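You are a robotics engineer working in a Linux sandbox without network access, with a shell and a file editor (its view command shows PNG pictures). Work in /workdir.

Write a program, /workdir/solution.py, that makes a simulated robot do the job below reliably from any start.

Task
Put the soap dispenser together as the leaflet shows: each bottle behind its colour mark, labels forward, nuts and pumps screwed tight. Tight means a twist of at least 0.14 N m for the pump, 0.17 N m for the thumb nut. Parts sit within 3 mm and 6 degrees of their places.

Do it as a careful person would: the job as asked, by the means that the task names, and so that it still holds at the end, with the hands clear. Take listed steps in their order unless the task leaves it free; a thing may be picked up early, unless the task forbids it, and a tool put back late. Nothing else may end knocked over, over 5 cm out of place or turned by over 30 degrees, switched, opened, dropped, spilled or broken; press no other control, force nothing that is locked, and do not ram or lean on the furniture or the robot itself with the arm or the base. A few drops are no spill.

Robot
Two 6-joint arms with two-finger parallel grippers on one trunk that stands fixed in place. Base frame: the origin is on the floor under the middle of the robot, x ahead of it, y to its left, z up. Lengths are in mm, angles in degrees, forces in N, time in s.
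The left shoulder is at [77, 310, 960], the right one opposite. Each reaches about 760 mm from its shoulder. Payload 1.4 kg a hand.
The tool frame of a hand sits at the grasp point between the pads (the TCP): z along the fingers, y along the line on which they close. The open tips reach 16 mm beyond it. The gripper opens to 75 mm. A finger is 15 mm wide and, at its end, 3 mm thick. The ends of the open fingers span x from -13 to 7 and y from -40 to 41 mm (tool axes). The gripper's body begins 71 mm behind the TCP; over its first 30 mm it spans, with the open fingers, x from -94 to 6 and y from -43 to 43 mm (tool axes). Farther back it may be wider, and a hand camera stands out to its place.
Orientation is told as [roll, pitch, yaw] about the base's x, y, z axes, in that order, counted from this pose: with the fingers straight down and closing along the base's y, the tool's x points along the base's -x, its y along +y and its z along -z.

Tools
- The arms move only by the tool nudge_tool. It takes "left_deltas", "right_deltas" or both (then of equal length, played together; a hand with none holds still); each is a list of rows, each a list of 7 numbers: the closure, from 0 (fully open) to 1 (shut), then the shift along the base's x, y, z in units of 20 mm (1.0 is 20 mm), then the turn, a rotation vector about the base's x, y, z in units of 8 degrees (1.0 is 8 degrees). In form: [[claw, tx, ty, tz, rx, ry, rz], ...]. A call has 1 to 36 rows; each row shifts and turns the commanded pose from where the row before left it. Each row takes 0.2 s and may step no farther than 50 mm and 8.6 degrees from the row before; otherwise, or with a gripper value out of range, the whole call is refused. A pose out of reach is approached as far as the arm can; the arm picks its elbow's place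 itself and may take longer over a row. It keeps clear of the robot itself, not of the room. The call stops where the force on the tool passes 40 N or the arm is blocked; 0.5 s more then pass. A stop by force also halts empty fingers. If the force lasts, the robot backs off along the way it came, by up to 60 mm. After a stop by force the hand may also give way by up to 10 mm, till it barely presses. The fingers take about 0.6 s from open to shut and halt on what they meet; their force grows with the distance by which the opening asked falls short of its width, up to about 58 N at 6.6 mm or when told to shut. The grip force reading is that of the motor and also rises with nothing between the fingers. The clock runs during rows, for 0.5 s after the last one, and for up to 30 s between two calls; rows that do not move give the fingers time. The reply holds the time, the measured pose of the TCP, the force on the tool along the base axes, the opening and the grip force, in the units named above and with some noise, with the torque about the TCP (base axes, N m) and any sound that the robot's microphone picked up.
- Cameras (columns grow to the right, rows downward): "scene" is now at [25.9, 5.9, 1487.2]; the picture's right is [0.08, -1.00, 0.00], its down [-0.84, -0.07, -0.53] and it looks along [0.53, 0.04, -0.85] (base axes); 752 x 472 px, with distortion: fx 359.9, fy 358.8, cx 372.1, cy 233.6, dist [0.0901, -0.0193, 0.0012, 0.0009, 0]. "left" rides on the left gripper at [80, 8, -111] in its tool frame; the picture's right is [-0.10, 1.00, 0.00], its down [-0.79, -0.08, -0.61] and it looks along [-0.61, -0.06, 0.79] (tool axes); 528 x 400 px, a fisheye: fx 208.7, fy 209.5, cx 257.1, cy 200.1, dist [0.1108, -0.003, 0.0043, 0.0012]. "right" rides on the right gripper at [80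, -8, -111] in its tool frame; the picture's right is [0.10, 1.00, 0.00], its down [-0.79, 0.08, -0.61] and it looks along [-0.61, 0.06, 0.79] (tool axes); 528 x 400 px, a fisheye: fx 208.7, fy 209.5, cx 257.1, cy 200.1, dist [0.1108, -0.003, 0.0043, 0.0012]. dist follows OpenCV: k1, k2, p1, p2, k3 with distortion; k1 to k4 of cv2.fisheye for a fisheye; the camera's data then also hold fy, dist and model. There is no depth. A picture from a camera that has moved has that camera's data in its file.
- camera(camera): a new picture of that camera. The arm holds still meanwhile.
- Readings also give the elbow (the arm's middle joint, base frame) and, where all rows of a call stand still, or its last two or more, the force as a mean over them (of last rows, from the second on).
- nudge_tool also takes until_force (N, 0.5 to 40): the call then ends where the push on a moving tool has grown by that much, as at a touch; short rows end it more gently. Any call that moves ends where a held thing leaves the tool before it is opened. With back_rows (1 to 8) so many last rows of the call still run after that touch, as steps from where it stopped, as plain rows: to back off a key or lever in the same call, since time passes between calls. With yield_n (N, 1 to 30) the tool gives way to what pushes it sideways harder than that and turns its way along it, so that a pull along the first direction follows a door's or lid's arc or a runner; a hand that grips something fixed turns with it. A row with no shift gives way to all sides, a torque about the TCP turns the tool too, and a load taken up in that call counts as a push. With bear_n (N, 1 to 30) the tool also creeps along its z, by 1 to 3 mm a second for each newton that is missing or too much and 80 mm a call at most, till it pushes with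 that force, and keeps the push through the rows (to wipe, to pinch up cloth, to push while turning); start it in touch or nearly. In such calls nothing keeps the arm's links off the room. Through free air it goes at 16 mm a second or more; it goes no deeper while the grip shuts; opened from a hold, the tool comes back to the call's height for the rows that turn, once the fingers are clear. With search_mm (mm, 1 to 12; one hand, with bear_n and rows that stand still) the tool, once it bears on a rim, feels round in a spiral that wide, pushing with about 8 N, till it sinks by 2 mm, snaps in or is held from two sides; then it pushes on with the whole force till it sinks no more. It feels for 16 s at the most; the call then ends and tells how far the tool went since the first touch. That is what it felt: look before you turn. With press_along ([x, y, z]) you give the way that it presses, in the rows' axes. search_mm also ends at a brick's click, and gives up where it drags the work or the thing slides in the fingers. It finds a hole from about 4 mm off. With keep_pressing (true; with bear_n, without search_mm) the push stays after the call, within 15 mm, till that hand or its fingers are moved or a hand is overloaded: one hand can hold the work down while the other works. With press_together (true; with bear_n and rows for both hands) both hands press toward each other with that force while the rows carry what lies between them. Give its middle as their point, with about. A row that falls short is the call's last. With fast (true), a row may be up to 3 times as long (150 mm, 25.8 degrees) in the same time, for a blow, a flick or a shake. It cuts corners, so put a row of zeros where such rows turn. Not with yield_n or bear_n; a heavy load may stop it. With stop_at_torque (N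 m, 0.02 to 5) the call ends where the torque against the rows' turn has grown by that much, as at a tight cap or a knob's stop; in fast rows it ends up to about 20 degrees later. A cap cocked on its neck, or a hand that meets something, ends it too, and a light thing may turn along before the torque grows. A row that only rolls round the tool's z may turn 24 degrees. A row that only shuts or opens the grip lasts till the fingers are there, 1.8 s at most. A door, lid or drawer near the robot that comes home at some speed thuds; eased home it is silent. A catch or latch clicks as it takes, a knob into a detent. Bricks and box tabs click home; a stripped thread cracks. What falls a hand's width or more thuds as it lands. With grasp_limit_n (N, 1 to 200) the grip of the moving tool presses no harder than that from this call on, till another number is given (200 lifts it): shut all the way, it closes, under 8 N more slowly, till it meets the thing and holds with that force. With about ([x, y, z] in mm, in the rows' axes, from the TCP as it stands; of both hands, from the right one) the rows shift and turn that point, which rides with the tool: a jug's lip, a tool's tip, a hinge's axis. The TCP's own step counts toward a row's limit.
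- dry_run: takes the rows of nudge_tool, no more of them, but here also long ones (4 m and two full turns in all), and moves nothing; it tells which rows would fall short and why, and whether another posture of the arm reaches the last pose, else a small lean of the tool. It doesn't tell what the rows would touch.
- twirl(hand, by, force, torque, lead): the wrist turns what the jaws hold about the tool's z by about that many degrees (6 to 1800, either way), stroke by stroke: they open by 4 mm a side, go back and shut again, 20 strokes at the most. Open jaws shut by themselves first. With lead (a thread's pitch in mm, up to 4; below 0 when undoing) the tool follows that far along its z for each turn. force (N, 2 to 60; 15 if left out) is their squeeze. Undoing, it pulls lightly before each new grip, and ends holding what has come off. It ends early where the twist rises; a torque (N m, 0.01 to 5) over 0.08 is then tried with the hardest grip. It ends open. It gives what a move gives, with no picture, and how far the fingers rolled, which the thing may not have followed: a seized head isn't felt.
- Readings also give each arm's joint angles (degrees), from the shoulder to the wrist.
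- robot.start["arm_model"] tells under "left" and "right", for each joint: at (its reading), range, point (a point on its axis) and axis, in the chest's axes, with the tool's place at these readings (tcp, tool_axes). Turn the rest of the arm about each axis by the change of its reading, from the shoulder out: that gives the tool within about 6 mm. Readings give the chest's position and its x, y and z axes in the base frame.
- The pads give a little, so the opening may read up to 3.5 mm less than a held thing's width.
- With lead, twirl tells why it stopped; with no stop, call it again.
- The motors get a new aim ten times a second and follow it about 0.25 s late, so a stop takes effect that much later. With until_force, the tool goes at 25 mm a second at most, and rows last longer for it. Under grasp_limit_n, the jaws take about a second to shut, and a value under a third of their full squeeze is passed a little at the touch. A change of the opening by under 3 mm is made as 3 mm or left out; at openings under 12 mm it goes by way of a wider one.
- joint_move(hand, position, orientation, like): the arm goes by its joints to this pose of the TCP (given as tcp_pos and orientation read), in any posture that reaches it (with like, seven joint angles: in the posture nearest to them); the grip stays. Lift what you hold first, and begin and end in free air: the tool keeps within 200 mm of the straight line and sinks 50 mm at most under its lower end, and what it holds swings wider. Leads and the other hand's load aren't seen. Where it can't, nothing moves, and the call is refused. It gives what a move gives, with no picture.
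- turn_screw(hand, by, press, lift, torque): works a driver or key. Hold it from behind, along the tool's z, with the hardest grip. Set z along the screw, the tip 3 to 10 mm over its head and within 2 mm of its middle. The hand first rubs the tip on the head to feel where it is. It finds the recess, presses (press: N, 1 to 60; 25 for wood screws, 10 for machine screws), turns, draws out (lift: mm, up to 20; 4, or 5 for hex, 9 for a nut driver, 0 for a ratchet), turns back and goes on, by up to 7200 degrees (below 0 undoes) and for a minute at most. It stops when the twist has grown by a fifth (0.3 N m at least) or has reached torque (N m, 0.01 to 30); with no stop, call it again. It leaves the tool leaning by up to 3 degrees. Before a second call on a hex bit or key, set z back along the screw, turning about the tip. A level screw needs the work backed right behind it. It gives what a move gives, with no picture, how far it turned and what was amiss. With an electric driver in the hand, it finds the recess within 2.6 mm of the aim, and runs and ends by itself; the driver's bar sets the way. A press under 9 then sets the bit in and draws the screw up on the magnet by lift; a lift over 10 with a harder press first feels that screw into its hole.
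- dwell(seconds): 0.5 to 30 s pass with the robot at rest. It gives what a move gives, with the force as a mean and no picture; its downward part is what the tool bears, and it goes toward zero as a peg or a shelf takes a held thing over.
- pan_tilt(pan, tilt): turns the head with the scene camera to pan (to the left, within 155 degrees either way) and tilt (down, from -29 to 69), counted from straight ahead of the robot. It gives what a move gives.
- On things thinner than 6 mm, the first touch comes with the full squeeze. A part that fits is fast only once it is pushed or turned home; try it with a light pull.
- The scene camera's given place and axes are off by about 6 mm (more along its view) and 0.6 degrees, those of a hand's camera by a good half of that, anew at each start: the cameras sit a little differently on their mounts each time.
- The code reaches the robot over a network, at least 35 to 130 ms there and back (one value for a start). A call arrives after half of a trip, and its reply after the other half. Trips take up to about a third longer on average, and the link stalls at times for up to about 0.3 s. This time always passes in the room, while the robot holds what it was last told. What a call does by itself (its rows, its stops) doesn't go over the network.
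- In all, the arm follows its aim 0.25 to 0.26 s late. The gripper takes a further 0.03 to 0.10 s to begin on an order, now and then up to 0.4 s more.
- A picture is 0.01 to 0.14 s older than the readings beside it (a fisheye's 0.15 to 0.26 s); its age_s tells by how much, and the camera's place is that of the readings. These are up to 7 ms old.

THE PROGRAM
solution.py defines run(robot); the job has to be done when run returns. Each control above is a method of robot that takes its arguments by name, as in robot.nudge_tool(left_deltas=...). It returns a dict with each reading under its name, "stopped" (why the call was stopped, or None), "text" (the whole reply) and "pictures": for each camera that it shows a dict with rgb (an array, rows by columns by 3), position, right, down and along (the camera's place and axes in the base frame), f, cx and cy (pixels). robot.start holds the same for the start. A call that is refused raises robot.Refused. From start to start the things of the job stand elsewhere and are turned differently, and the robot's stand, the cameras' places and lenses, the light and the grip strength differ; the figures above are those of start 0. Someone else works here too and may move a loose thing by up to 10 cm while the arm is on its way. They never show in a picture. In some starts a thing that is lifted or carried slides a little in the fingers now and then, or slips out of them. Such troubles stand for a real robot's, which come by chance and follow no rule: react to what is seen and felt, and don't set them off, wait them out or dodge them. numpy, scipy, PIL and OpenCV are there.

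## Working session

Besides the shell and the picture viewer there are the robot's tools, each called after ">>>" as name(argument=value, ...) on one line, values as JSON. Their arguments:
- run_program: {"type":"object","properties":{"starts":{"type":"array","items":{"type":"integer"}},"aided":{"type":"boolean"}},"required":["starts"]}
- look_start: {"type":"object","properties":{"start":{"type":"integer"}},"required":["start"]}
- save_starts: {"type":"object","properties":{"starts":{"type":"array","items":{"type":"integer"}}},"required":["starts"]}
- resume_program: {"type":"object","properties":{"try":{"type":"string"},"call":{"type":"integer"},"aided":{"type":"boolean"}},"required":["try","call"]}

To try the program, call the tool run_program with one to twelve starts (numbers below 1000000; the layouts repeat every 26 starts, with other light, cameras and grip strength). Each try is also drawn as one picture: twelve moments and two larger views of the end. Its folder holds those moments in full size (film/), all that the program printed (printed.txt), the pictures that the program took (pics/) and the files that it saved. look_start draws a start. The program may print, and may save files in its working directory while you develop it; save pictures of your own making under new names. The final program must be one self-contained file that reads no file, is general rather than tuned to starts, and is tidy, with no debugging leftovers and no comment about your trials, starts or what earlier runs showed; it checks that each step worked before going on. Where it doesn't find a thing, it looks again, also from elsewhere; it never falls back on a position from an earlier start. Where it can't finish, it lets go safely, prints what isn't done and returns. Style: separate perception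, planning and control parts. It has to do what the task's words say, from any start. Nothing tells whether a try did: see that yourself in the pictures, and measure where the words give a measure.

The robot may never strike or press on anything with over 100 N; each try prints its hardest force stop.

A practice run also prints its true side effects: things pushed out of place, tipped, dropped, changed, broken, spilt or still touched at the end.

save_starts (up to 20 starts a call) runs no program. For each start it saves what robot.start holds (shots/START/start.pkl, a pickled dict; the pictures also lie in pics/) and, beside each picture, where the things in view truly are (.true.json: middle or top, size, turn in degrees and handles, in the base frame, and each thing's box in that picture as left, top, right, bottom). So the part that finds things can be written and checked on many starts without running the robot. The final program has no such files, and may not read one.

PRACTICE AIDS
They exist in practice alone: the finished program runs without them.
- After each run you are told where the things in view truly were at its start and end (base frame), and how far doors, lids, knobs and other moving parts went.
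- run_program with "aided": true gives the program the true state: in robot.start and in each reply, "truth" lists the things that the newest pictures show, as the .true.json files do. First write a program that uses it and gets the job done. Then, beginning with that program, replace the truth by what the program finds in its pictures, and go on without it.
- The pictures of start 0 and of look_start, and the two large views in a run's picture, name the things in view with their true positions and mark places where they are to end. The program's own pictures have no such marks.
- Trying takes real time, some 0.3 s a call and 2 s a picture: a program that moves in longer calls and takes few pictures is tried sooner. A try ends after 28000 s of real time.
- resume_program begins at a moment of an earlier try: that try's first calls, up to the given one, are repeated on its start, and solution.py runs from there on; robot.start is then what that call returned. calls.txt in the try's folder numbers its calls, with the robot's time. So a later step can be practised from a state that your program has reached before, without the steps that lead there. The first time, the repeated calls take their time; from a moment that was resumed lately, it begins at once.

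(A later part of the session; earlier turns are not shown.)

```bash
cd /workdir; cat src/m8_hands.py
```

```text
# ==================================================================================================
# Control: handling parts under the hand cameras
# ==================================================================================================

PADS = np.array([[0, -15, 8], [0, 15, 8]])        # points of the tool by which it is lined up
SWAY = (0.5, 0.2, 0.5, 0.5, 1.0, 0.5)             # how far a held part may settle in the grip unseen
SEATED = (1.0, 1.0, 1.5, 1.5, 1.5, 1.5)           # how far a part that was let go may be off
TIGHT = 0.25              # N m over the twist of free running: well above what either part needs

# A part goes in from a hover, where it is lined up so closely (mm). Each step then lowers it to a
# depth, and it has to get below a height to count as having gone in. All are counted from its seat.
Feed = namedtuple("Feed", "hover within steps")


def circling(pose, middle, radius):
    """Poses that go twice round a small circle about a pose while they rock about the vertical."""
    angles = np.linspace(0, 4 * np.pi, 19)[1:]
    radii = radius * np.sqrt(abs(np.sin(angles / 4)))
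    return [moved(r * np.cos(a), r * np.sin(a)) @ about(middle, turned(z=0.6 * r * np.sin(1.5 * a))) @ pose
            for a, r in zip(angles, radii)]


def steps_to(start, end):
    """Angles from just after the start to the end, close enough for one row each."""
    return np.linspace(start, end, 2 + int(abs(end - start) / 7.5))[1:]


class Hands:
    """Both arms: travelling, lining up, taking, feeding in and letting go."""

    def __init__(self, robot, world, watch):
        self.world, self.watch = world, watch
        self.arms = {hand: Arm(robot, world, hand) for hand in SIDE}
        self.parked = set()
        self.kinds = {name: kind_of(name) for name in ("holder", *PARTS)}     # how each part was last gripped
        self.sources = {}         # the parent and the pose from which each part was taken

    # ---- getting about

    def park(self, *hands):
        for hand in hands:
            if hand not in self.parked:
                self.arms[hand].move(plan_route(self.world, hand, parking_pose(hand)))
                self.parked.add(hand)

    def travel(self, hand, pose):
        self.park(*(other for other in SIDE if other != hand))
        route = plan_route(self.world, hand, pose)
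        self.parked.discard(hand)
        self.arms[hand].move(route)

    def miss(self, name, goal, points):
        errors = carry(self.world.pose(name), points) - carry(goal, points)
        return max(length(errors[:, :2]).max(), abs(errors[:, 2]).max() / 2)

    def close_in(self, hand, name, goal, points, within):
        """Bring the tool, or the part in it, to a goal by the arm's readings."""
        for tries in range(5):
            if self.miss(name, goal, points) < within * (0.8 + 0.1 * tries):
                return
            self.arms[hand].settle(goal @ self.world.pose(hand, name))
            if tries and self.miss(name, goal, points) > 7:
                raise Trouble(f"something holds the {hand} hand back")

    def line_up(self, hand, name, goal, points, within, *expected):
        """The same under the hand's camera. The goal is a function, as the pictures make it better known."""
        for looks in range(6):
            self.close_in(hand, name, goal(), points, within * (1 + 0.12 * looks))
            self.watch.see(hand, *expected)
            if self.miss(name, goal(), points) < within * (1 + 0.15 * looks):
                return
        raise Trouble(f"the {hand} hand could not be lined up")

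    # ---- taking and letting go

    def grips(self, hand, name):
        width = self.kinds[name].width
        return max(0.4 * width, width - 5.5) < self.arms[hand].opening < width + 3

    def shut_on(self, hand, name, force):
        self.arms[hand].shut(force)
        if not self.grips(hand, name):
            raise Trouble(f"the fingers did not close on the {name}")

    def approach(self, name, take):
        """Line a hand up over a part. Returns a function that gives the tool's pose at a height over the grasp."""
        world, kind, hand = self.world, take.kind, take.hand

        def over(height):
            tool = world.pose(name) @ take.grasp
            return moved(*way_up(tool) * height) @ tool

        self.arms[hand].open(kind.opening)
        self.travel(hand, over(kind.above + 15))
        world.loosen(name, spread_on_plane(1.5, 1.5))
        self.watch.see(hand, name)
        self.line_up(hand, hand, lambda: over(kind.above), PADS, 1.8, name)
        return over

    def grip(self, name, plan):
        arm, over = self.arms[plan.hand], self.approach(name, plan)
        self.kinds[name] = plan.kind
        arm.slide(over(plan.kind.above), over(0))
        if arm.pose[2, 3] > over(7)[2, 3]:
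            self.world.loosen(name, spread_on_plane(3, 3))
            raise Trouble(f"a finger met something on its way down to the {name}")
        self.shut_on(plan.hand, name, plan.kind.force)

    def take(self, name, plan):
        """Grip a part and lift it. The pads square it up; along them it stays as it was met."""
        world, hand, arm = self.world, plan.hand, self.arms[plan.hand]
        self.grip(name, plan)
        self.sources[name] = world.parent(name), world.pose(name, world.parent(name))
        along = (inverse(plan.grasp) @ world.pose(hand, name))[:3, 3] * (1, 0, 1)
        world.put(name, inverse(plan.square @ moved(*along)), (1.5, 1, 1.5, 2, 2, 2), hand)
        self.lift(hand, name)
        self.check_load(hand, name)

    def lift(self, hand, name):
        """Raise a held part, at first only a little. One that does not come off the holder is left on it."""
        world, arm = self.world, self.arms[hand]
        arm.relax()
        start = arm.pose[2, 3]
        arm.withdraw((0, 0, 24))
        if arm.pose[2, 3] < start + 4 and self.grips(hand, name) and is_over_holder(world, world.pose(name)):
            self.let_go(hand, name, "holder", world.pose(name, "holder"), (2, 2, 3, 2, 2, 5))
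            raise Trouble(f"the {name} sticks")
        arm.withdraw((0, 0, start + self.kinds[name].lift - arm.pose[2, 3]))

    def check_load(self, hand, name, *expected):
        if not self.grips(hand, name):
            raise Trouble(f"the {name} slipped out")
        self.world.loosen(name, SWAY)
        self.watch.see(hand, name, *expected)

    def bring(self, hand, name, pose):
        """Carry a part to a pose near the holder, and look there."""
        self.travel(hand, pose @ self.world.pose(hand, name))
        self.world.loosen("holder", spread_on_plane(0.7, 0.3))
        self.check_load(hand, name, "holder")

    def shift(self, hand, name, start, end, step=4.0):
        grip = self.world.pose(hand, name)
        self.arms[hand].slide(start @ grip, end @ grip, step, free=False)

    def let_go(self, hand, name, parent, pose, spread=SEATED):
        """Open the fingers, believe the part to have this pose on its parent, and draw back."""
        arm, kind = self.arms[hand], self.kinds[name]
        arm.relax()
        arm.open(kind.opening)
        self.world.put(name, pose, spread, parent)
        arm.withdraw(way_up(arm.pose) * (kind.above + 17))

    def put_down(self, hand, name, parent, pose):
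        """Carry a part to where it rests with this pose on a parent, and leave it there."""
        world, height = self.world, self.kinds[name].lift

        def over(height):
            return moved(z=height) @ world.pose(parent) @ pose

        self.travel(hand, over(height) @ world.pose(hand, name))
        self.line_up(hand, name, lambda: over(height), world.shapes[name].points, 3)
        self.shift(hand, name, over(height), over(-2))
        self.let_go(hand, name, parent, pose, (3, 3, 1, 2, 2, 3))

    def rub(self, name, take):
        """Press on a part with the fingertips and circle, so that it finds its recess."""
        arm, over = self.arms[take.hand], self.approach(name, take)
        arm.slide(over(take.kind.above), over(-8), free=False)
        arm.move(circling(over(-8), over(0)[:3, 3], 9), free=False)
        arm.withdraw(way_up(arm.pose) * (take.kind.above + 25))
        self.world.loosen(name, (2, 2, 2, 4, 1.5, 1))

    def drag(self, plan):
        """Slide the holder by one of its walls, taking some of its weight off the table."""
        world, arm, kind = self.world, self.arms[plan.hand], KINDS["holder"]
        self.grip("holder", plan)
        grip, goal = world.pose(plan.hand, "holder"), plan.way.seat
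        sent, aim = moved(z=kind.lift) @ world.pose("holder"), moved(z=kind.lift) @ goal
        arm.slide(arm.pose, sent @ grip, free=False)
        try:
            for _ in range(3):
                arm.slide(sent @ grip, aim @ grip, 6, free=False)
                now, sent = arm.pose @ inverse(grip), aim
                shift, turn = np.clip(goal[:2, 3] - now[:2, 3], -12, 12), np.clip(wrap(heading(goal) - heading(now)), -5, 5)
                if length(shift) < 5 and abs(turn) < 3:
                    break
                aim = moved(*shift) @ aim @ turned(z=turn)
            arm.slide(sent @ grip, upright(*now[:2, 3], TABLE - 2, heading(now)) @ grip, free=False)
        finally:
            now = arm.pose @ inverse(grip)
            world.put("holder", upright(*now[:2, 3], TABLE, heading(now)), spread_on_plane(4, 3))
        self.let_go(plan.hand, "holder", None, world.pose("holder"), spread_on_plane(4, 3))
        self.watch.see(plan.hand, "holder")

    # ---- feeding parts in

    def feed(self, hand, name, seat, points, feed):
        """Lower a held part into its seat (a function, as the seat's pose keeps being learnt)."""
        def over(height):
            return moved(z=height) @ seat()

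        def goes_in(depth, entered):
            for radius in (0, 1.2, 2.4, 3.6):
                if radius:
                    tool = over(depth - 5 * radius) @ self.world.pose(hand, name)
                    self.arms[hand].move(circling(tool, seat()[:3, 3], radius), free=False)
                self.check_load(hand, name, "holder")
                if (carry(self.world.pose(name), points) - carry(seat(), points))[:, 2].max() < entered:
                    return True
            return False

        for _ in range(4):
            self.line_up(hand, name, lambda: over(feed.hover), points, feed.within, name, "holder")
            height = feed.hover
            for depth, entered in feed.steps:
                self.shift(hand, name, over(height), over(depth))
                height = depth
                if not goes_in(depth, entered):
                    break
            else:
                return
            self.shift(hand, name, over(height), over(feed.hover))
        raise Trouble(f"the {name} would not go in")

    def leave_on_thread(self, hand, name, seat, depth, angle):
        """Turn a part that is pressed on its thread by this angle, and let go."""
        world, grip = self.world, self.world.pose(hand, name)
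        if angle:
            self.arms[hand].move([moved(z=depth) @ seat @ turned(z=-turn) @ grip for turn in steps_to(0, angle)], False)
        pose = world.pose(name, "holder")
        self.let_go(hand, name, "holder", upright(*pose[:3, 3], heading(pose)), (1, 1, 1.5, 1, 1, 3))

    # ---- getting out of trouble

    def put_back(self, hand, name):
        """Return a held part to where it was taken from."""
        if self.world.pose(name)[2, 3] < self.world.pose("holder")[2, 3] + 125 + self.kinds[name].lift:
            self.lift(hand, name)
        self.put_down(hand, name, *self.sources[name])

    def set_down(self, hand, name):
        """Lower a held part until it touches something, and let go."""
        arm = self.arms[hand]
        goal = arm.pose
        while arm.pose[2, 3] - goal[2, 3] < 9 and goal[2, 3] > TABLE:
            goal = moved(z=-8) @ goal
            arm.move([goal], free=False)
        self.let_go(hand, name, None, self.world.pose(name))
        self.watch.suspects.add(name)

    def clear(self):
        """Whatever the hands were doing, leave them empty and parked."""
        world = self.world
        for hand, arm in self.arms.items():
            name = world.held(hand)
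            for release in (self.put_back, self.set_down):
                if name and world.held(hand) and self.grips(hand, name):
                    with contextlib.suppress(Trouble):
                        release(hand, name)
            if world.held(hand):
                self.watch.lose(name)
            if arm.closure == 1:
                arm.relax()
                arm.open(arm.opening + 16)
            if hand not in self.parked:
                arm.withdraw((0, 0, 50))
        self.park(*SIDE)


class Screwing:
    """Turns a nut or a pump that stands on its thread, stroke by stroke."""

    def __init__(self, hands, name):
        self.hands, self.world, self.name = hands, hands.world, name
        self.kind, self.thread = kind_of(name), THREADS[family(name)]
        self.hand, self.tilt, self.first, self.last = choose_strokes(self.world, name)
        self.arm, self.hover = hands.arms[self.hand], max(self.thread.rise, self.kind.above)
        self.yaw = None           # of the hand, once it is at the part
        self.free_twists = [0.08]

    @property
    def height(self):
        """How far the part still is over its seat."""
        return self.world.pose(self.name, "holder")[2, 3] - self.thread.seat

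    def _around(self, yaw, rise=0.0):
        point = self.world.pose(self.name)[:3, 3] + (0, 0, self.thread.grip + rise)
        return grasp_pose(point, yaw, self.tilt, self.thread.pad)

    def _grip_yaw(self, end, sense):
        """The yaw nearest to one end of the strokes at which a nozzle lies in the gap between the fingers."""
        if self.world.shapes[self.name].period == 1:
            return end
        off = wrap(sense * (heading(self.world.pose(self.name)) + 90 - end) - 75, 180) + 75
        return end + sense * max(0.0, off - 15)

    def _grip(self, yaw, force):
        hands, arm, rise = self.hands, self.arm, self.thread.rise
        if self.yaw is None:
            rise = self.hover
            arm.open(self.kind.opening)
            hands.travel(self.hand, self._around(yaw, rise + 5))
            hands.watch.see(self.hand, self.name)
        else:
            if rise:
                arm.slide(self._around(self.yaw), self._around(self.yaw, rise), 8)
            arm.move([self._around(turn, rise) for turn in steps_to(self.yaw, yaw)])
        if rise:
            hands.line_up(self.hand, self.hand, lambda: self._around(yaw, rise), PADS, 2.2, self.name)
            arm.slide(self._around(yaw, rise), self._around(yaw), 6)
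        hands.close_in(self.hand, self.hand, self._around(yaw), PADS, 4)
        hands.shut_on(self.hand, self.name, force)
        self.yaw = yaw

    def _release(self):
        self.arm.relax()
        self.arm.open(self.kind.opening)
        self.hands.watch.see(self.hand, self.name)

    def _believe_turned(self, angle, sunk, spread):
        pose = moved(z=-sunk) @ self.world.pose(self.name, "holder") @ turned(z=angle)
        self.world.put(self.name, pose, spread, "holder")

    def point(self, goal):
        """Raise a part that has not been turned yet off its thread, and set it back with this yaw in the holder."""
        for _ in range(3):
            turn = wrap(goal - heading(self.world.pose(self.name, "holder")))
            if abs(turn) < 3:
                return
            self._grip(self._grip_yaw(self.last, 1) if turn > 0 else self._grip_yaw(self.first, -1), self.kind.force)
            start, end = self.yaw, np.clip(self.yaw + turn, self.last, self.first)
            self.arm.relax()
            self.arm.move([*(self._around(start, z) for z in (2, 4, 6, 7, 7)),
                           *(self._around(yaw, 7) for yaw in steps_to(start, end)),
                           *(self._around(end, z) for z in (7, 5, 3, 1, -1, -3))], free=False)
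            self.yaw = end
            self._believe_turned(end - start, 0, (0.5, 0.5, 0.5, 0.5, 0.5, 5))
            self._release()

    def tighten(self):
        """Screw the part down until it resists with the twist that counts as tight."""
        force = 32.0
        for _ in range(int(16 / self.thread.pitch) + 6):
            self._grip(self._grip_yaw(self.first, -1), force)
            twists = self._stroke()
            self._release()
            if self.height < 1.2 and (twists > TIGHT).sum() > 1:
                self.arm.withdraw((0, 0, self.hover + 8))
                return
            if (twists > TIGHT / 2).sum() > 1:
                if force > 50:
                    break
                force += 10
        raise Trouble(f"the {self.name} did not come tight")

    def _stroke(self):
        """Turn clockwise, in small chunks near the seat. Returns the twists met."""
        arm, thread, start = self.arm, self.thread, self.yaw
        descent = thread.pitch / 360
        free_run = (self.height - 0.7 - 0.4 * thread.pitch) / descent
        followed, twists = 0.0, np.zeros(0)
        while self.yaw > self.last + 2 and (twists > TIGHT).sum() < 2:
            left = free_run - (start - self.yaw)
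            free = left > 2 * thread.chunk
            end = max(self.last, self.yaw - (min(90.0, left) if free else thread.chunk / (1 + 0.7 * (twists > TIGHT).any())))
            arm.move([self._around(turn, (turn - start) * descent - 1) for turn in steps_to(self.yaw, end)], free=False)
            twists = np.append(twists, arm.twist - np.median(self.free_twists))
            if free and twists[-1] < TIGHT:
                self.free_twists.append(arm.twist)
            followed += (self.yaw - end) * (twists[-1] < TIGHT)
            self.yaw = end
        self._believe_turned(-followed, followed * descent, (0.5, 0.5, 0.3 * thread.pitch, 0.3, 0.3, 6))
        return twists
```

```bash
cd /workdir; cat src/m5_finder.py
```

```text
# ==================================================================================================
# Perception: finding things and reading labels
# ==================================================================================================

FOUND = 0.5               # the least rating at which a thing counts as found
GONE, CONFIRMED = 0.32, 0.47      # the likeness below which a thing has gone, and above which it is surely there
WORK_AREA = ((180, -460), (660, 680))
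LABEL_LINES = grid(np.linspace(-13, 13, 14), [-BOTTLE_HALF], [51.0, 57.7, 64.5])   # above, on and below the bold text
Sighting = namedtuple("Sighting", "rating pose")

# The angles by which a fallen part may be tipped, and the turns about its own axis that put another side down.
STANCES = {"bottle": ((22, 45, 68, 90, 108), (0,)), "nut": (range(30, 181, 30), (0,)),
           "pump": ((25, 50, 75, 90, 105), (0, 90, 180, 270)),
           "plate": ((10, 20, 30, 45), (0, 90)), "pan": ((15, 30, 90, 165, 180), (0, 90))}
STRAY = 165.0             # how far a part may have got from where it was last known to be
KEPT_VIEW_SPREAD = (1, 1, 1, 0.2, 0.2, 0.2)


def scan(views, spreads, shape, poses, shifts):
    """Try an outline at each pose with each shift. Returns each pose's best sighting, the best first."""
    sightings, everywhere = [], np.ones(np.max([view.free.shape for view in views], 0), np.uint8)
    for pose in poses:
        patches = carry(pose, shape.patches) + shifts[:, None]
        paint = np.mean([view.paint_share(shape.paint, patches) for view in views], 0)
        tried, scores = shifts[paint > 0.55], 0.2 * paint[paint > 0.55]
        if len(tried):
            for view, spread in zip(views, spreads):
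                outline = view.outline(shape, pose, region=everywhere)
                if len(outline.points) > 5:
                    some = slice(None, None, 1 + len(outline.points) * len(views) // 130)
                    pixels = view.project(carry(pose, outline.points[some]) + tried[:, None])
                    scores += view.edge_score(pixels, outline.normals[some], outline.weights[some], spread) / len(views)
            sightings.append(Sighting(scores.max(), moved(*tried[scores.argmax()]) @ pose))
    return best_first(sightings)


def best_first(sightings):
    return sorted(sightings, key=lambda sighting: -sighting.rating)


def alike(shape, a, b, shift, turn):
    return length(a[:3, 3] - b[:3, 3]) < shift and abs(wrap(heading(a) - heading(b), shape.period)) < turn


def ground(world, point):
    """The height of the board or the table under a point."""
    for name in world.shapes:
        if name.endswith("board") and (abs(carry(inverse(world.pose(name)), point)[:2]) - BOARD[:2]).max() < 8:
            return TABLE + BOARD[2]
    return TABLE


def is_over_holder(world, pose):
    return "holder" in world.shapes and (abs(carry(inverse(world.pose("holder")), pose[:3, 3])[:2]) < BASE[:2]).all()


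def upright_sightings(world, view, shape, height):
    """Search the work area for an upright thing. Without a height, it stands on the ground."""
    low, high = np.array(WORK_AREA, float)
    step, size = 3 * view.pixel_size(np.r_[(low + high) / 2, TABLE + 40]), length(shape.rows[:, :2]).max()
    counts = np.ceil((high - low) / min(14 * step, 2 * size)).astype(int)
    half = (high - low) / counts / 2
    tiles = grid(*(np.linspace(a + h, b - h, count) for a, b, h, count in zip(low, high, half, counts)))
    shifts = grid(*(np.linspace(-h, h, 2 + int(2 * h / step)) for h in half), [0])
    yaw_step = min(15.0, 1.7 * step / size / DEGREE)
    yaws = np.linspace(0, shape.period, int(np.ceil(shape.period / yaw_step)), endpoint=False)
    poses = [upright(x, y, height or ground(world, (x, y, TABLE)), yaw) for x, y in tiles for yaw in yaws]
    sightings = scan([view], [2], shape, poses, shifts)
    if height:
        return sightings
    return [Sighting(rating, grounded(world, view, pose)) for rating, pose in sightings[:200]]


def grounded(world, view, pose):
    """A pose slid along its line of sight to the height of the ground."""
    ray = pose[:3, 3] - view.pose[:3, 3]
    return moved(*ray * (ground(world, pose[:3, 3]) - pose[2, 3]) / ray[2]) @ pose


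def is_vacant(world, name, pose):
    """Whether no other thing of some height is known to stand where this pose would put a thing."""
    if name.endswith("board"):
        others = [other for other in world.shapes if other.endswith("board") and other != name]
        return all(length(world.pose(other)[:2, 3] - pose[:2, 3]) > 2 * BOARD[0] for other in others)
    patches = carry(pose, THINGS[name][0].patches)
    return all(shape.gap(carry(inverse(other), patches)).mean() > 2 for shape, other in world.solids(name))


def find(world, view, name, refuted):
    """Look for an upright thing in a picture, and believe the best sighting. Returns whether there was one.

    The first height is the likeliest. Poses at which a closer look did not show it come last.
    """
    view.pose = world.pose(view.camera)
    (shape, heights), poses = THINGS[name], []
    for rank, height in enumerate(heights):
        distinct = []
        for _, pose in upright_sightings(world, view, shape, height):
            if not any(alike(shape, pose, other, 14, 25) for other in distinct) and is_vacant(world, name, pose):
                distinct.append(pose)
                if len(distinct) == 6:
                    break
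        poses += [(0.8 ** rank, pose) for pose in distinct]
    best = Sighting(0.0, None)
    for odds, pose in poses:
        trial = world.copy()
        trial.put(name, pose, spread_on_plane(8, 6 if shape.period > 1 else 0), None, shape)
        quality, share, _ = trial.adjust(view, name)
        paint = view.paint_share(shape.paint, carry(trial.pose(name), shape.patches))
        rating = quality * min(1.0, 0.4 + share) * min(1.0, 0.3 + paint)
        if rating > FOUND:
            rating *= odds * 0.5 ** any(alike(shape, trial.pose(name), other, 12, 15) for other in refuted)
            best = max(best, Sighting(rating, trial.pose(name)), key=lambda sighting: sighting.rating)
    if best.pose is not None:
        world.put(name, best.pose, spread_on_plane(10, 6 if shape.period > 1 else 0), None, shape)
        world.adjust(view, name)
    view.pose = world.pose(view.camera)
    return best.pose is not None


def likeness(world, view, name, match):
    """How much a picture looks like a thing where that is believed to be, by its outline and its paint."""
    shape = world.shapes[name]
    paint = view.paint_share(shape.paint, carry(world.pose(name), shape.patches))
    return (match.quality + match.weakest) / 2 + 0.1 * (paint - 0.5)


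def spreads_for(views, point, slack):
    """So many millimetres at a point, as whole pixels of each view."""
    return [int(np.clip(round(slack / view.pixel_size(point)), 1, 5)) for view in views]


def stray_sightings(world, views, name, place):
    """Search round a place for a part in any stance, on the ground or on top of other things."""
    shape, (tips, spins) = THINGS[name][0], STANCES[family(name)]
    size = length(shape.points - shape.middle).max()
    step = np.clip(size / 5, 4, 10)
    yaws = np.arange(0, 360, min(30, 1.4 * step / size / DEGREE))
    stances = [turned(z=yaw) for yaw in yaws[yaws < shape.period]]
    stances += [turned(z=yaw) @ turned(x=tip) @ turned(z=spin) for tip in tips for spin in spins for yaw in yaws]
    stances = [stance @ moved(*-shape.middle) for stance in stances]
    stances = [moved(z=-carry(stance, shape.points)[:, 2].min()) @ stance for stance in stances]
    across = np.arange(-STRAY / 3, STRAY / 3, step)
    shifts, sightings = grid(across, across, np.arange(0, 136, 9)), []
    for tile in grid([-1, 0, 1], [-1, 0, 1], [0]) * STRAY * 2 / 3 + (*place[:2], TABLE):
        gaps = [other.gap(carry(inverse(pose), tile + shifts)) for other, pose in world.solids(name)]
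        sightings += scan(views, spreads_for(views, tile, step / 2), shape, [moved(*tile) @ stance for stance in stances],
                          shifts[np.min([shifts[:, 2], *gaps], 0) < 14])
    return best_first(sightings)


def climbed(views, shape, sighting):
    """A sighting made better by ever smaller turns and shifts."""
    levers = np.array([length(np.cross(shape.points - shape.middle, axis)).mean() for axis in AXES])
    for slack in (4.5, 4.5, 3, 3, 2):
        turns = [np.zeros(3), *(sense * turn for turn in np.diag(slack / levers / DEGREE) for sense in (-1, 1))]
        poses = [sighting.pose @ about(shape.middle, turned(*turn)) for turn in turns]
        spreads = spreads_for(views, sighting.pose[:3, 3], slack)
        sighting = (scan(views, spreads, shape, poses, slack * grid(*[[-1, 0, 1]] * 3)) or [sighting])[0]
    return sighting


def fitted(world, views, name, pose):
    """A part's pose fitted to pictures that were taken earlier, rated by how much they look like it."""
    trial, likenesses, shares = world.copy(), [], []
    trial.put(name, pose, (4, 4, 4, 5, 5, 5), None, THINGS[name][0])
    for view in map(copy.copy, views * 2):
        trial.put(view.camera, view.pose, KEPT_VIEW_SPREAD)
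        match = trial.adjust(view, name)
        likenesses.append(likeness(trial, view, name, match))
        shares.append(match.share)
    last = slice(len(views), None)
    return Sighting(np.dot(likenesses[last], shares[last]) / (sum(shares[last]) + 0.3), trial.pose(name))


def find_stray(world, views, name, place):
    """The best sighting, in several pictures, of a part that has fallen or been moved near a place."""
    shape, solids = THINGS[name][0], world.solids(name)

    def likeliest(sightings, count, slack):
        """The best ones that differ from each other and that rest on something without passing through it."""
        chosen = []
        for sighting in best_first(sightings):
            points = carry(sighting.pose, shape.points)
            if (len(chosen) < count and all(length(points - other).mean() > 2 * slack for other, _ in chosen)
                    and -slack < clearance(points, solids) < slack + 5 and is_vacant(world, name, sighting.pose)):
                chosen.append((points, sighting))
        return [sighting for _, sighting in chosen]

    sightings = [climbed(views, shape, sighting) for sighting in likeliest(stray_sightings(world, views, name, place), 50, 9)]
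    sightings = [fitted(world, views, name, pose) for _, pose in likeliest(sightings, 8, 6)]
    return (likeliest(sightings, 1, 5) or [Sighting(0.0, None)])[0]


def follow_slide(world, view, name):
    """Allow for a held part having slid down or swung between the pads, if that fits clearly better."""
    hand, shape = world.parent(name), world.shapes[name]
    down = -world.pose(hand)[2, :3] * (1, 0, 1)
    lever = world.pose(name, hand)[:3, 3] - (0, 0, 9)
    ways = np.array([[*down / max(length(down), 0.1), 0, 0, 0], [*np.cross(AXES[1], lever) * DEGREE, *AXES[1]]])

    def supposing(amounts, spread):
        trial = world.copy()
        trial.displace(name, np.dot(amounts, ways), spread * ways)
        return trial

    def glance(amounts):
        outline = view.outline(shape, supposing(amounts, 0).pose(name))
        return view.edge_score(outline.pixels, outline.normals, outline.weights, 1) if len(outline.points) else 0

    def rating(amounts, spread):
        trial = supposing(amounts, spread)
        match = trial.adjust(view, name)
        rated = likeness(trial, view, name, match) * match.share ** 0.3 - 0.002 * length(np.array(amounts))
        view.pose = world.pose(view.camera)
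        return rated

    guesses = sorted(grid([0, 3, 6, 9, 12], np.arange(-12, 13, 4)), key=glance)[-4:]
    best, amounts = max((rating(amounts, 2.5), tuple(amounts)) for amounts in [(0, 0), *guesses])
    if best > rating((0, 0), 0.5) + 0.015:
        world.displace(name, np.dot(amounts, ways), 2.5 * ways)
    else:
        world.displace(name, 0, 0.5 * ways)


def label_pixels(view, side, others):
    """Where a bottle's side would show its text, and at how many pixels a millimetre (0 if it is hidden)."""
    points = carry(side, LABEL_LINES)
    pixels = view.project(points)
    if (carry(inverse(side), view.pose[:3, 3])[1] > -BOTTLE_HALF - 10 or not view.free[view.index(pixels)].all()
            or not view.unhidden(points, others).all()):
        return None, 0.0
    pixels = pixels.reshape(-1, 3, 2)
    along, across = pixels[-1, 1] - pixels[0, 1], pixels[7, 2] - pixels[7, 0]
    return pixels, abs(np.linalg.det([along, across])) / max(length(along), 12) / 13.5


def label_evidence(world, view, name):
    """For each of a bottle's four sides, the log odds that this picture shows the label there."""
    evidence = np.zeros(4)
    for k in range(4):
        pixels, sharpness = label_pixels(view, world.pose(name) @ turned(z=90 * k), world.solids(name))
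        if sharpness > 0.2:
            tones = view.sample(view.tones[..., 0], pixels)
            contrast = np.sort((tones[:, 0] + tones[:, 2]) / 2 - tones[:, 1])[3:-3].mean()
            evidence[k] = np.clip((contrast - min(0.25, 0.65 * (sharpness - 0.1))) / 0.03, -5, 5)
    return evidence


def label_odds(evidence):
    odds = np.exp(evidence - evidence.max())
    return odds / odds.sum()


class Watch:
    """Takes the pictures, and keeps the world and what is known of the labels up to date."""

    def __init__(self, robot, world):
        self.robot, self.world = robot, world
        self.labels = {name: np.zeros(4) for name in MARKS}
        self.refuted, self.suspects = {name: [] for name in THINGS}, set()
        self.strays = []          # parts that have left the place where they were last known to be
        self.blanks = {hand: world.copy().view(robot.start["pictures"][hand], hand) for hand in SIDE}

    def picture(self, camera):
        return self.world.view(self.robot.camera(camera=camera)["pictures"][camera], camera)

    def imagine(self, hand, tool):
        """The view that a hand's camera would have from a tool pose."""
        view = copy.copy(self.blanks[hand])
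        view.tool, view.pose = tool, tool @ self.world.pose(hand + " camera", hand)
        return view

    def learn(self, view):
        """Learn from a picture. Returns the things that it confirms, and those that have gone from their places."""
        world = self.world
        before = world.state.copy(), world.covariance.copy()
        matches = world.observe(view)
        standing = [match for name, match in matches.items() if world.parent(name) not in SIDE and match.share > 0.15]
        if standing and np.mean([match.quality for match in standing]) < 0.55:
            world.state, world.covariance = before
            world.doubt_camera(view.camera)
            matches = world.observe(view)
        likenesses = {name: likeness(world, view, name, match) for name, match in matches.items()}
        gone = [name for name in matches if matches[name].share > 0.3 and likenesses[name] < GONE]
        if gone:
            world.state, world.covariance = before
            world.observe(view, gone)
        confirmed = [name for name in matches if matches[name].share > 0.15 and likenesses[name] > CONFIRMED]
        for name in MARKS.keys() & confirmed:
            weight = 0.5 if view.camera == "scene camera" else 1.0
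            self.labels[name] = np.clip(self.labels[name] + weight * label_evidence(world, view, name), -8, 8)
        return confirmed, gone

    def see(self, hand, *expected):
        """Look with a hand's camera. The expected things must not have gone. Returns the things confirmed."""
        view, held = self.picture(hand), self.world.held(hand)
        if held:
            follow_slide(self.world, view, held)
        confirmed, gone = self.learn(view)
        for name in expected:
            if name in gone:
                if self.world.parent(name) not in SIDE:
                    self.suspects.add(name)
                    self.refuted[name].append(self.world.pose(name))
                raise Trouble(f"the {name} is not where it was")
        return confirmed

    def search(self, view, name):
        """Find a thing anew that stands upright."""
        world = self.world
        if not find(world, view, name, self.refuted[name]):
            return
        if name in MARKS:
            self.labels[name] = np.zeros(4)
        if name in PUMPS and "pump board" in world.shapes:
            pose = upright(*world.pose(name)[:3, 3], heading(world.pose("pump board")))
            world.put(name, pose, spread_on_plane(6, 3))
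            world.adjust(view, name)

    def search_stray(self, views, name, place):
        """Find a part anew that may lie anyhow near a place. Returns whether it was there."""
        world = self.world
        rating, pose = find_stray(world, views, name, place)
        if rating < CONFIRMED:
            return False
        parent = "holder" if is_over_holder(world, pose) else None
        world.put(name, inverse(world.pose(parent)) @ pose, (2, 2, 1.5, 2, 2, 2), parent, THINGS[name][0])
        if name in MARKS:
            self.labels[name] = np.zeros(4)
        return True

    def lose(self, name):
        """Stop believing that a thing is where it was."""
        self.world.put(name, self.world.pose(name), np.zeros(6))
        self.world.forget(name)
        if name in PARTS:
            self.strays.append(name)

    def survey(self):
        """Check everything with the head camera, and search for what is missing, except for the strays."""
        world, view = self.world, self.picture("scene")
        gone = self.suspects.union(self.learn(view)[1]) & world.shapes.keys()
        for name in THINGS:
            if name in gone and world.parent(name) not in gone:
                self.lose(name)
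        self.suspects.clear()
        for name in THINGS:
            if name not in world.shapes and name not in self.strays:
                self.search(view, name)
        self.learn(view)
```

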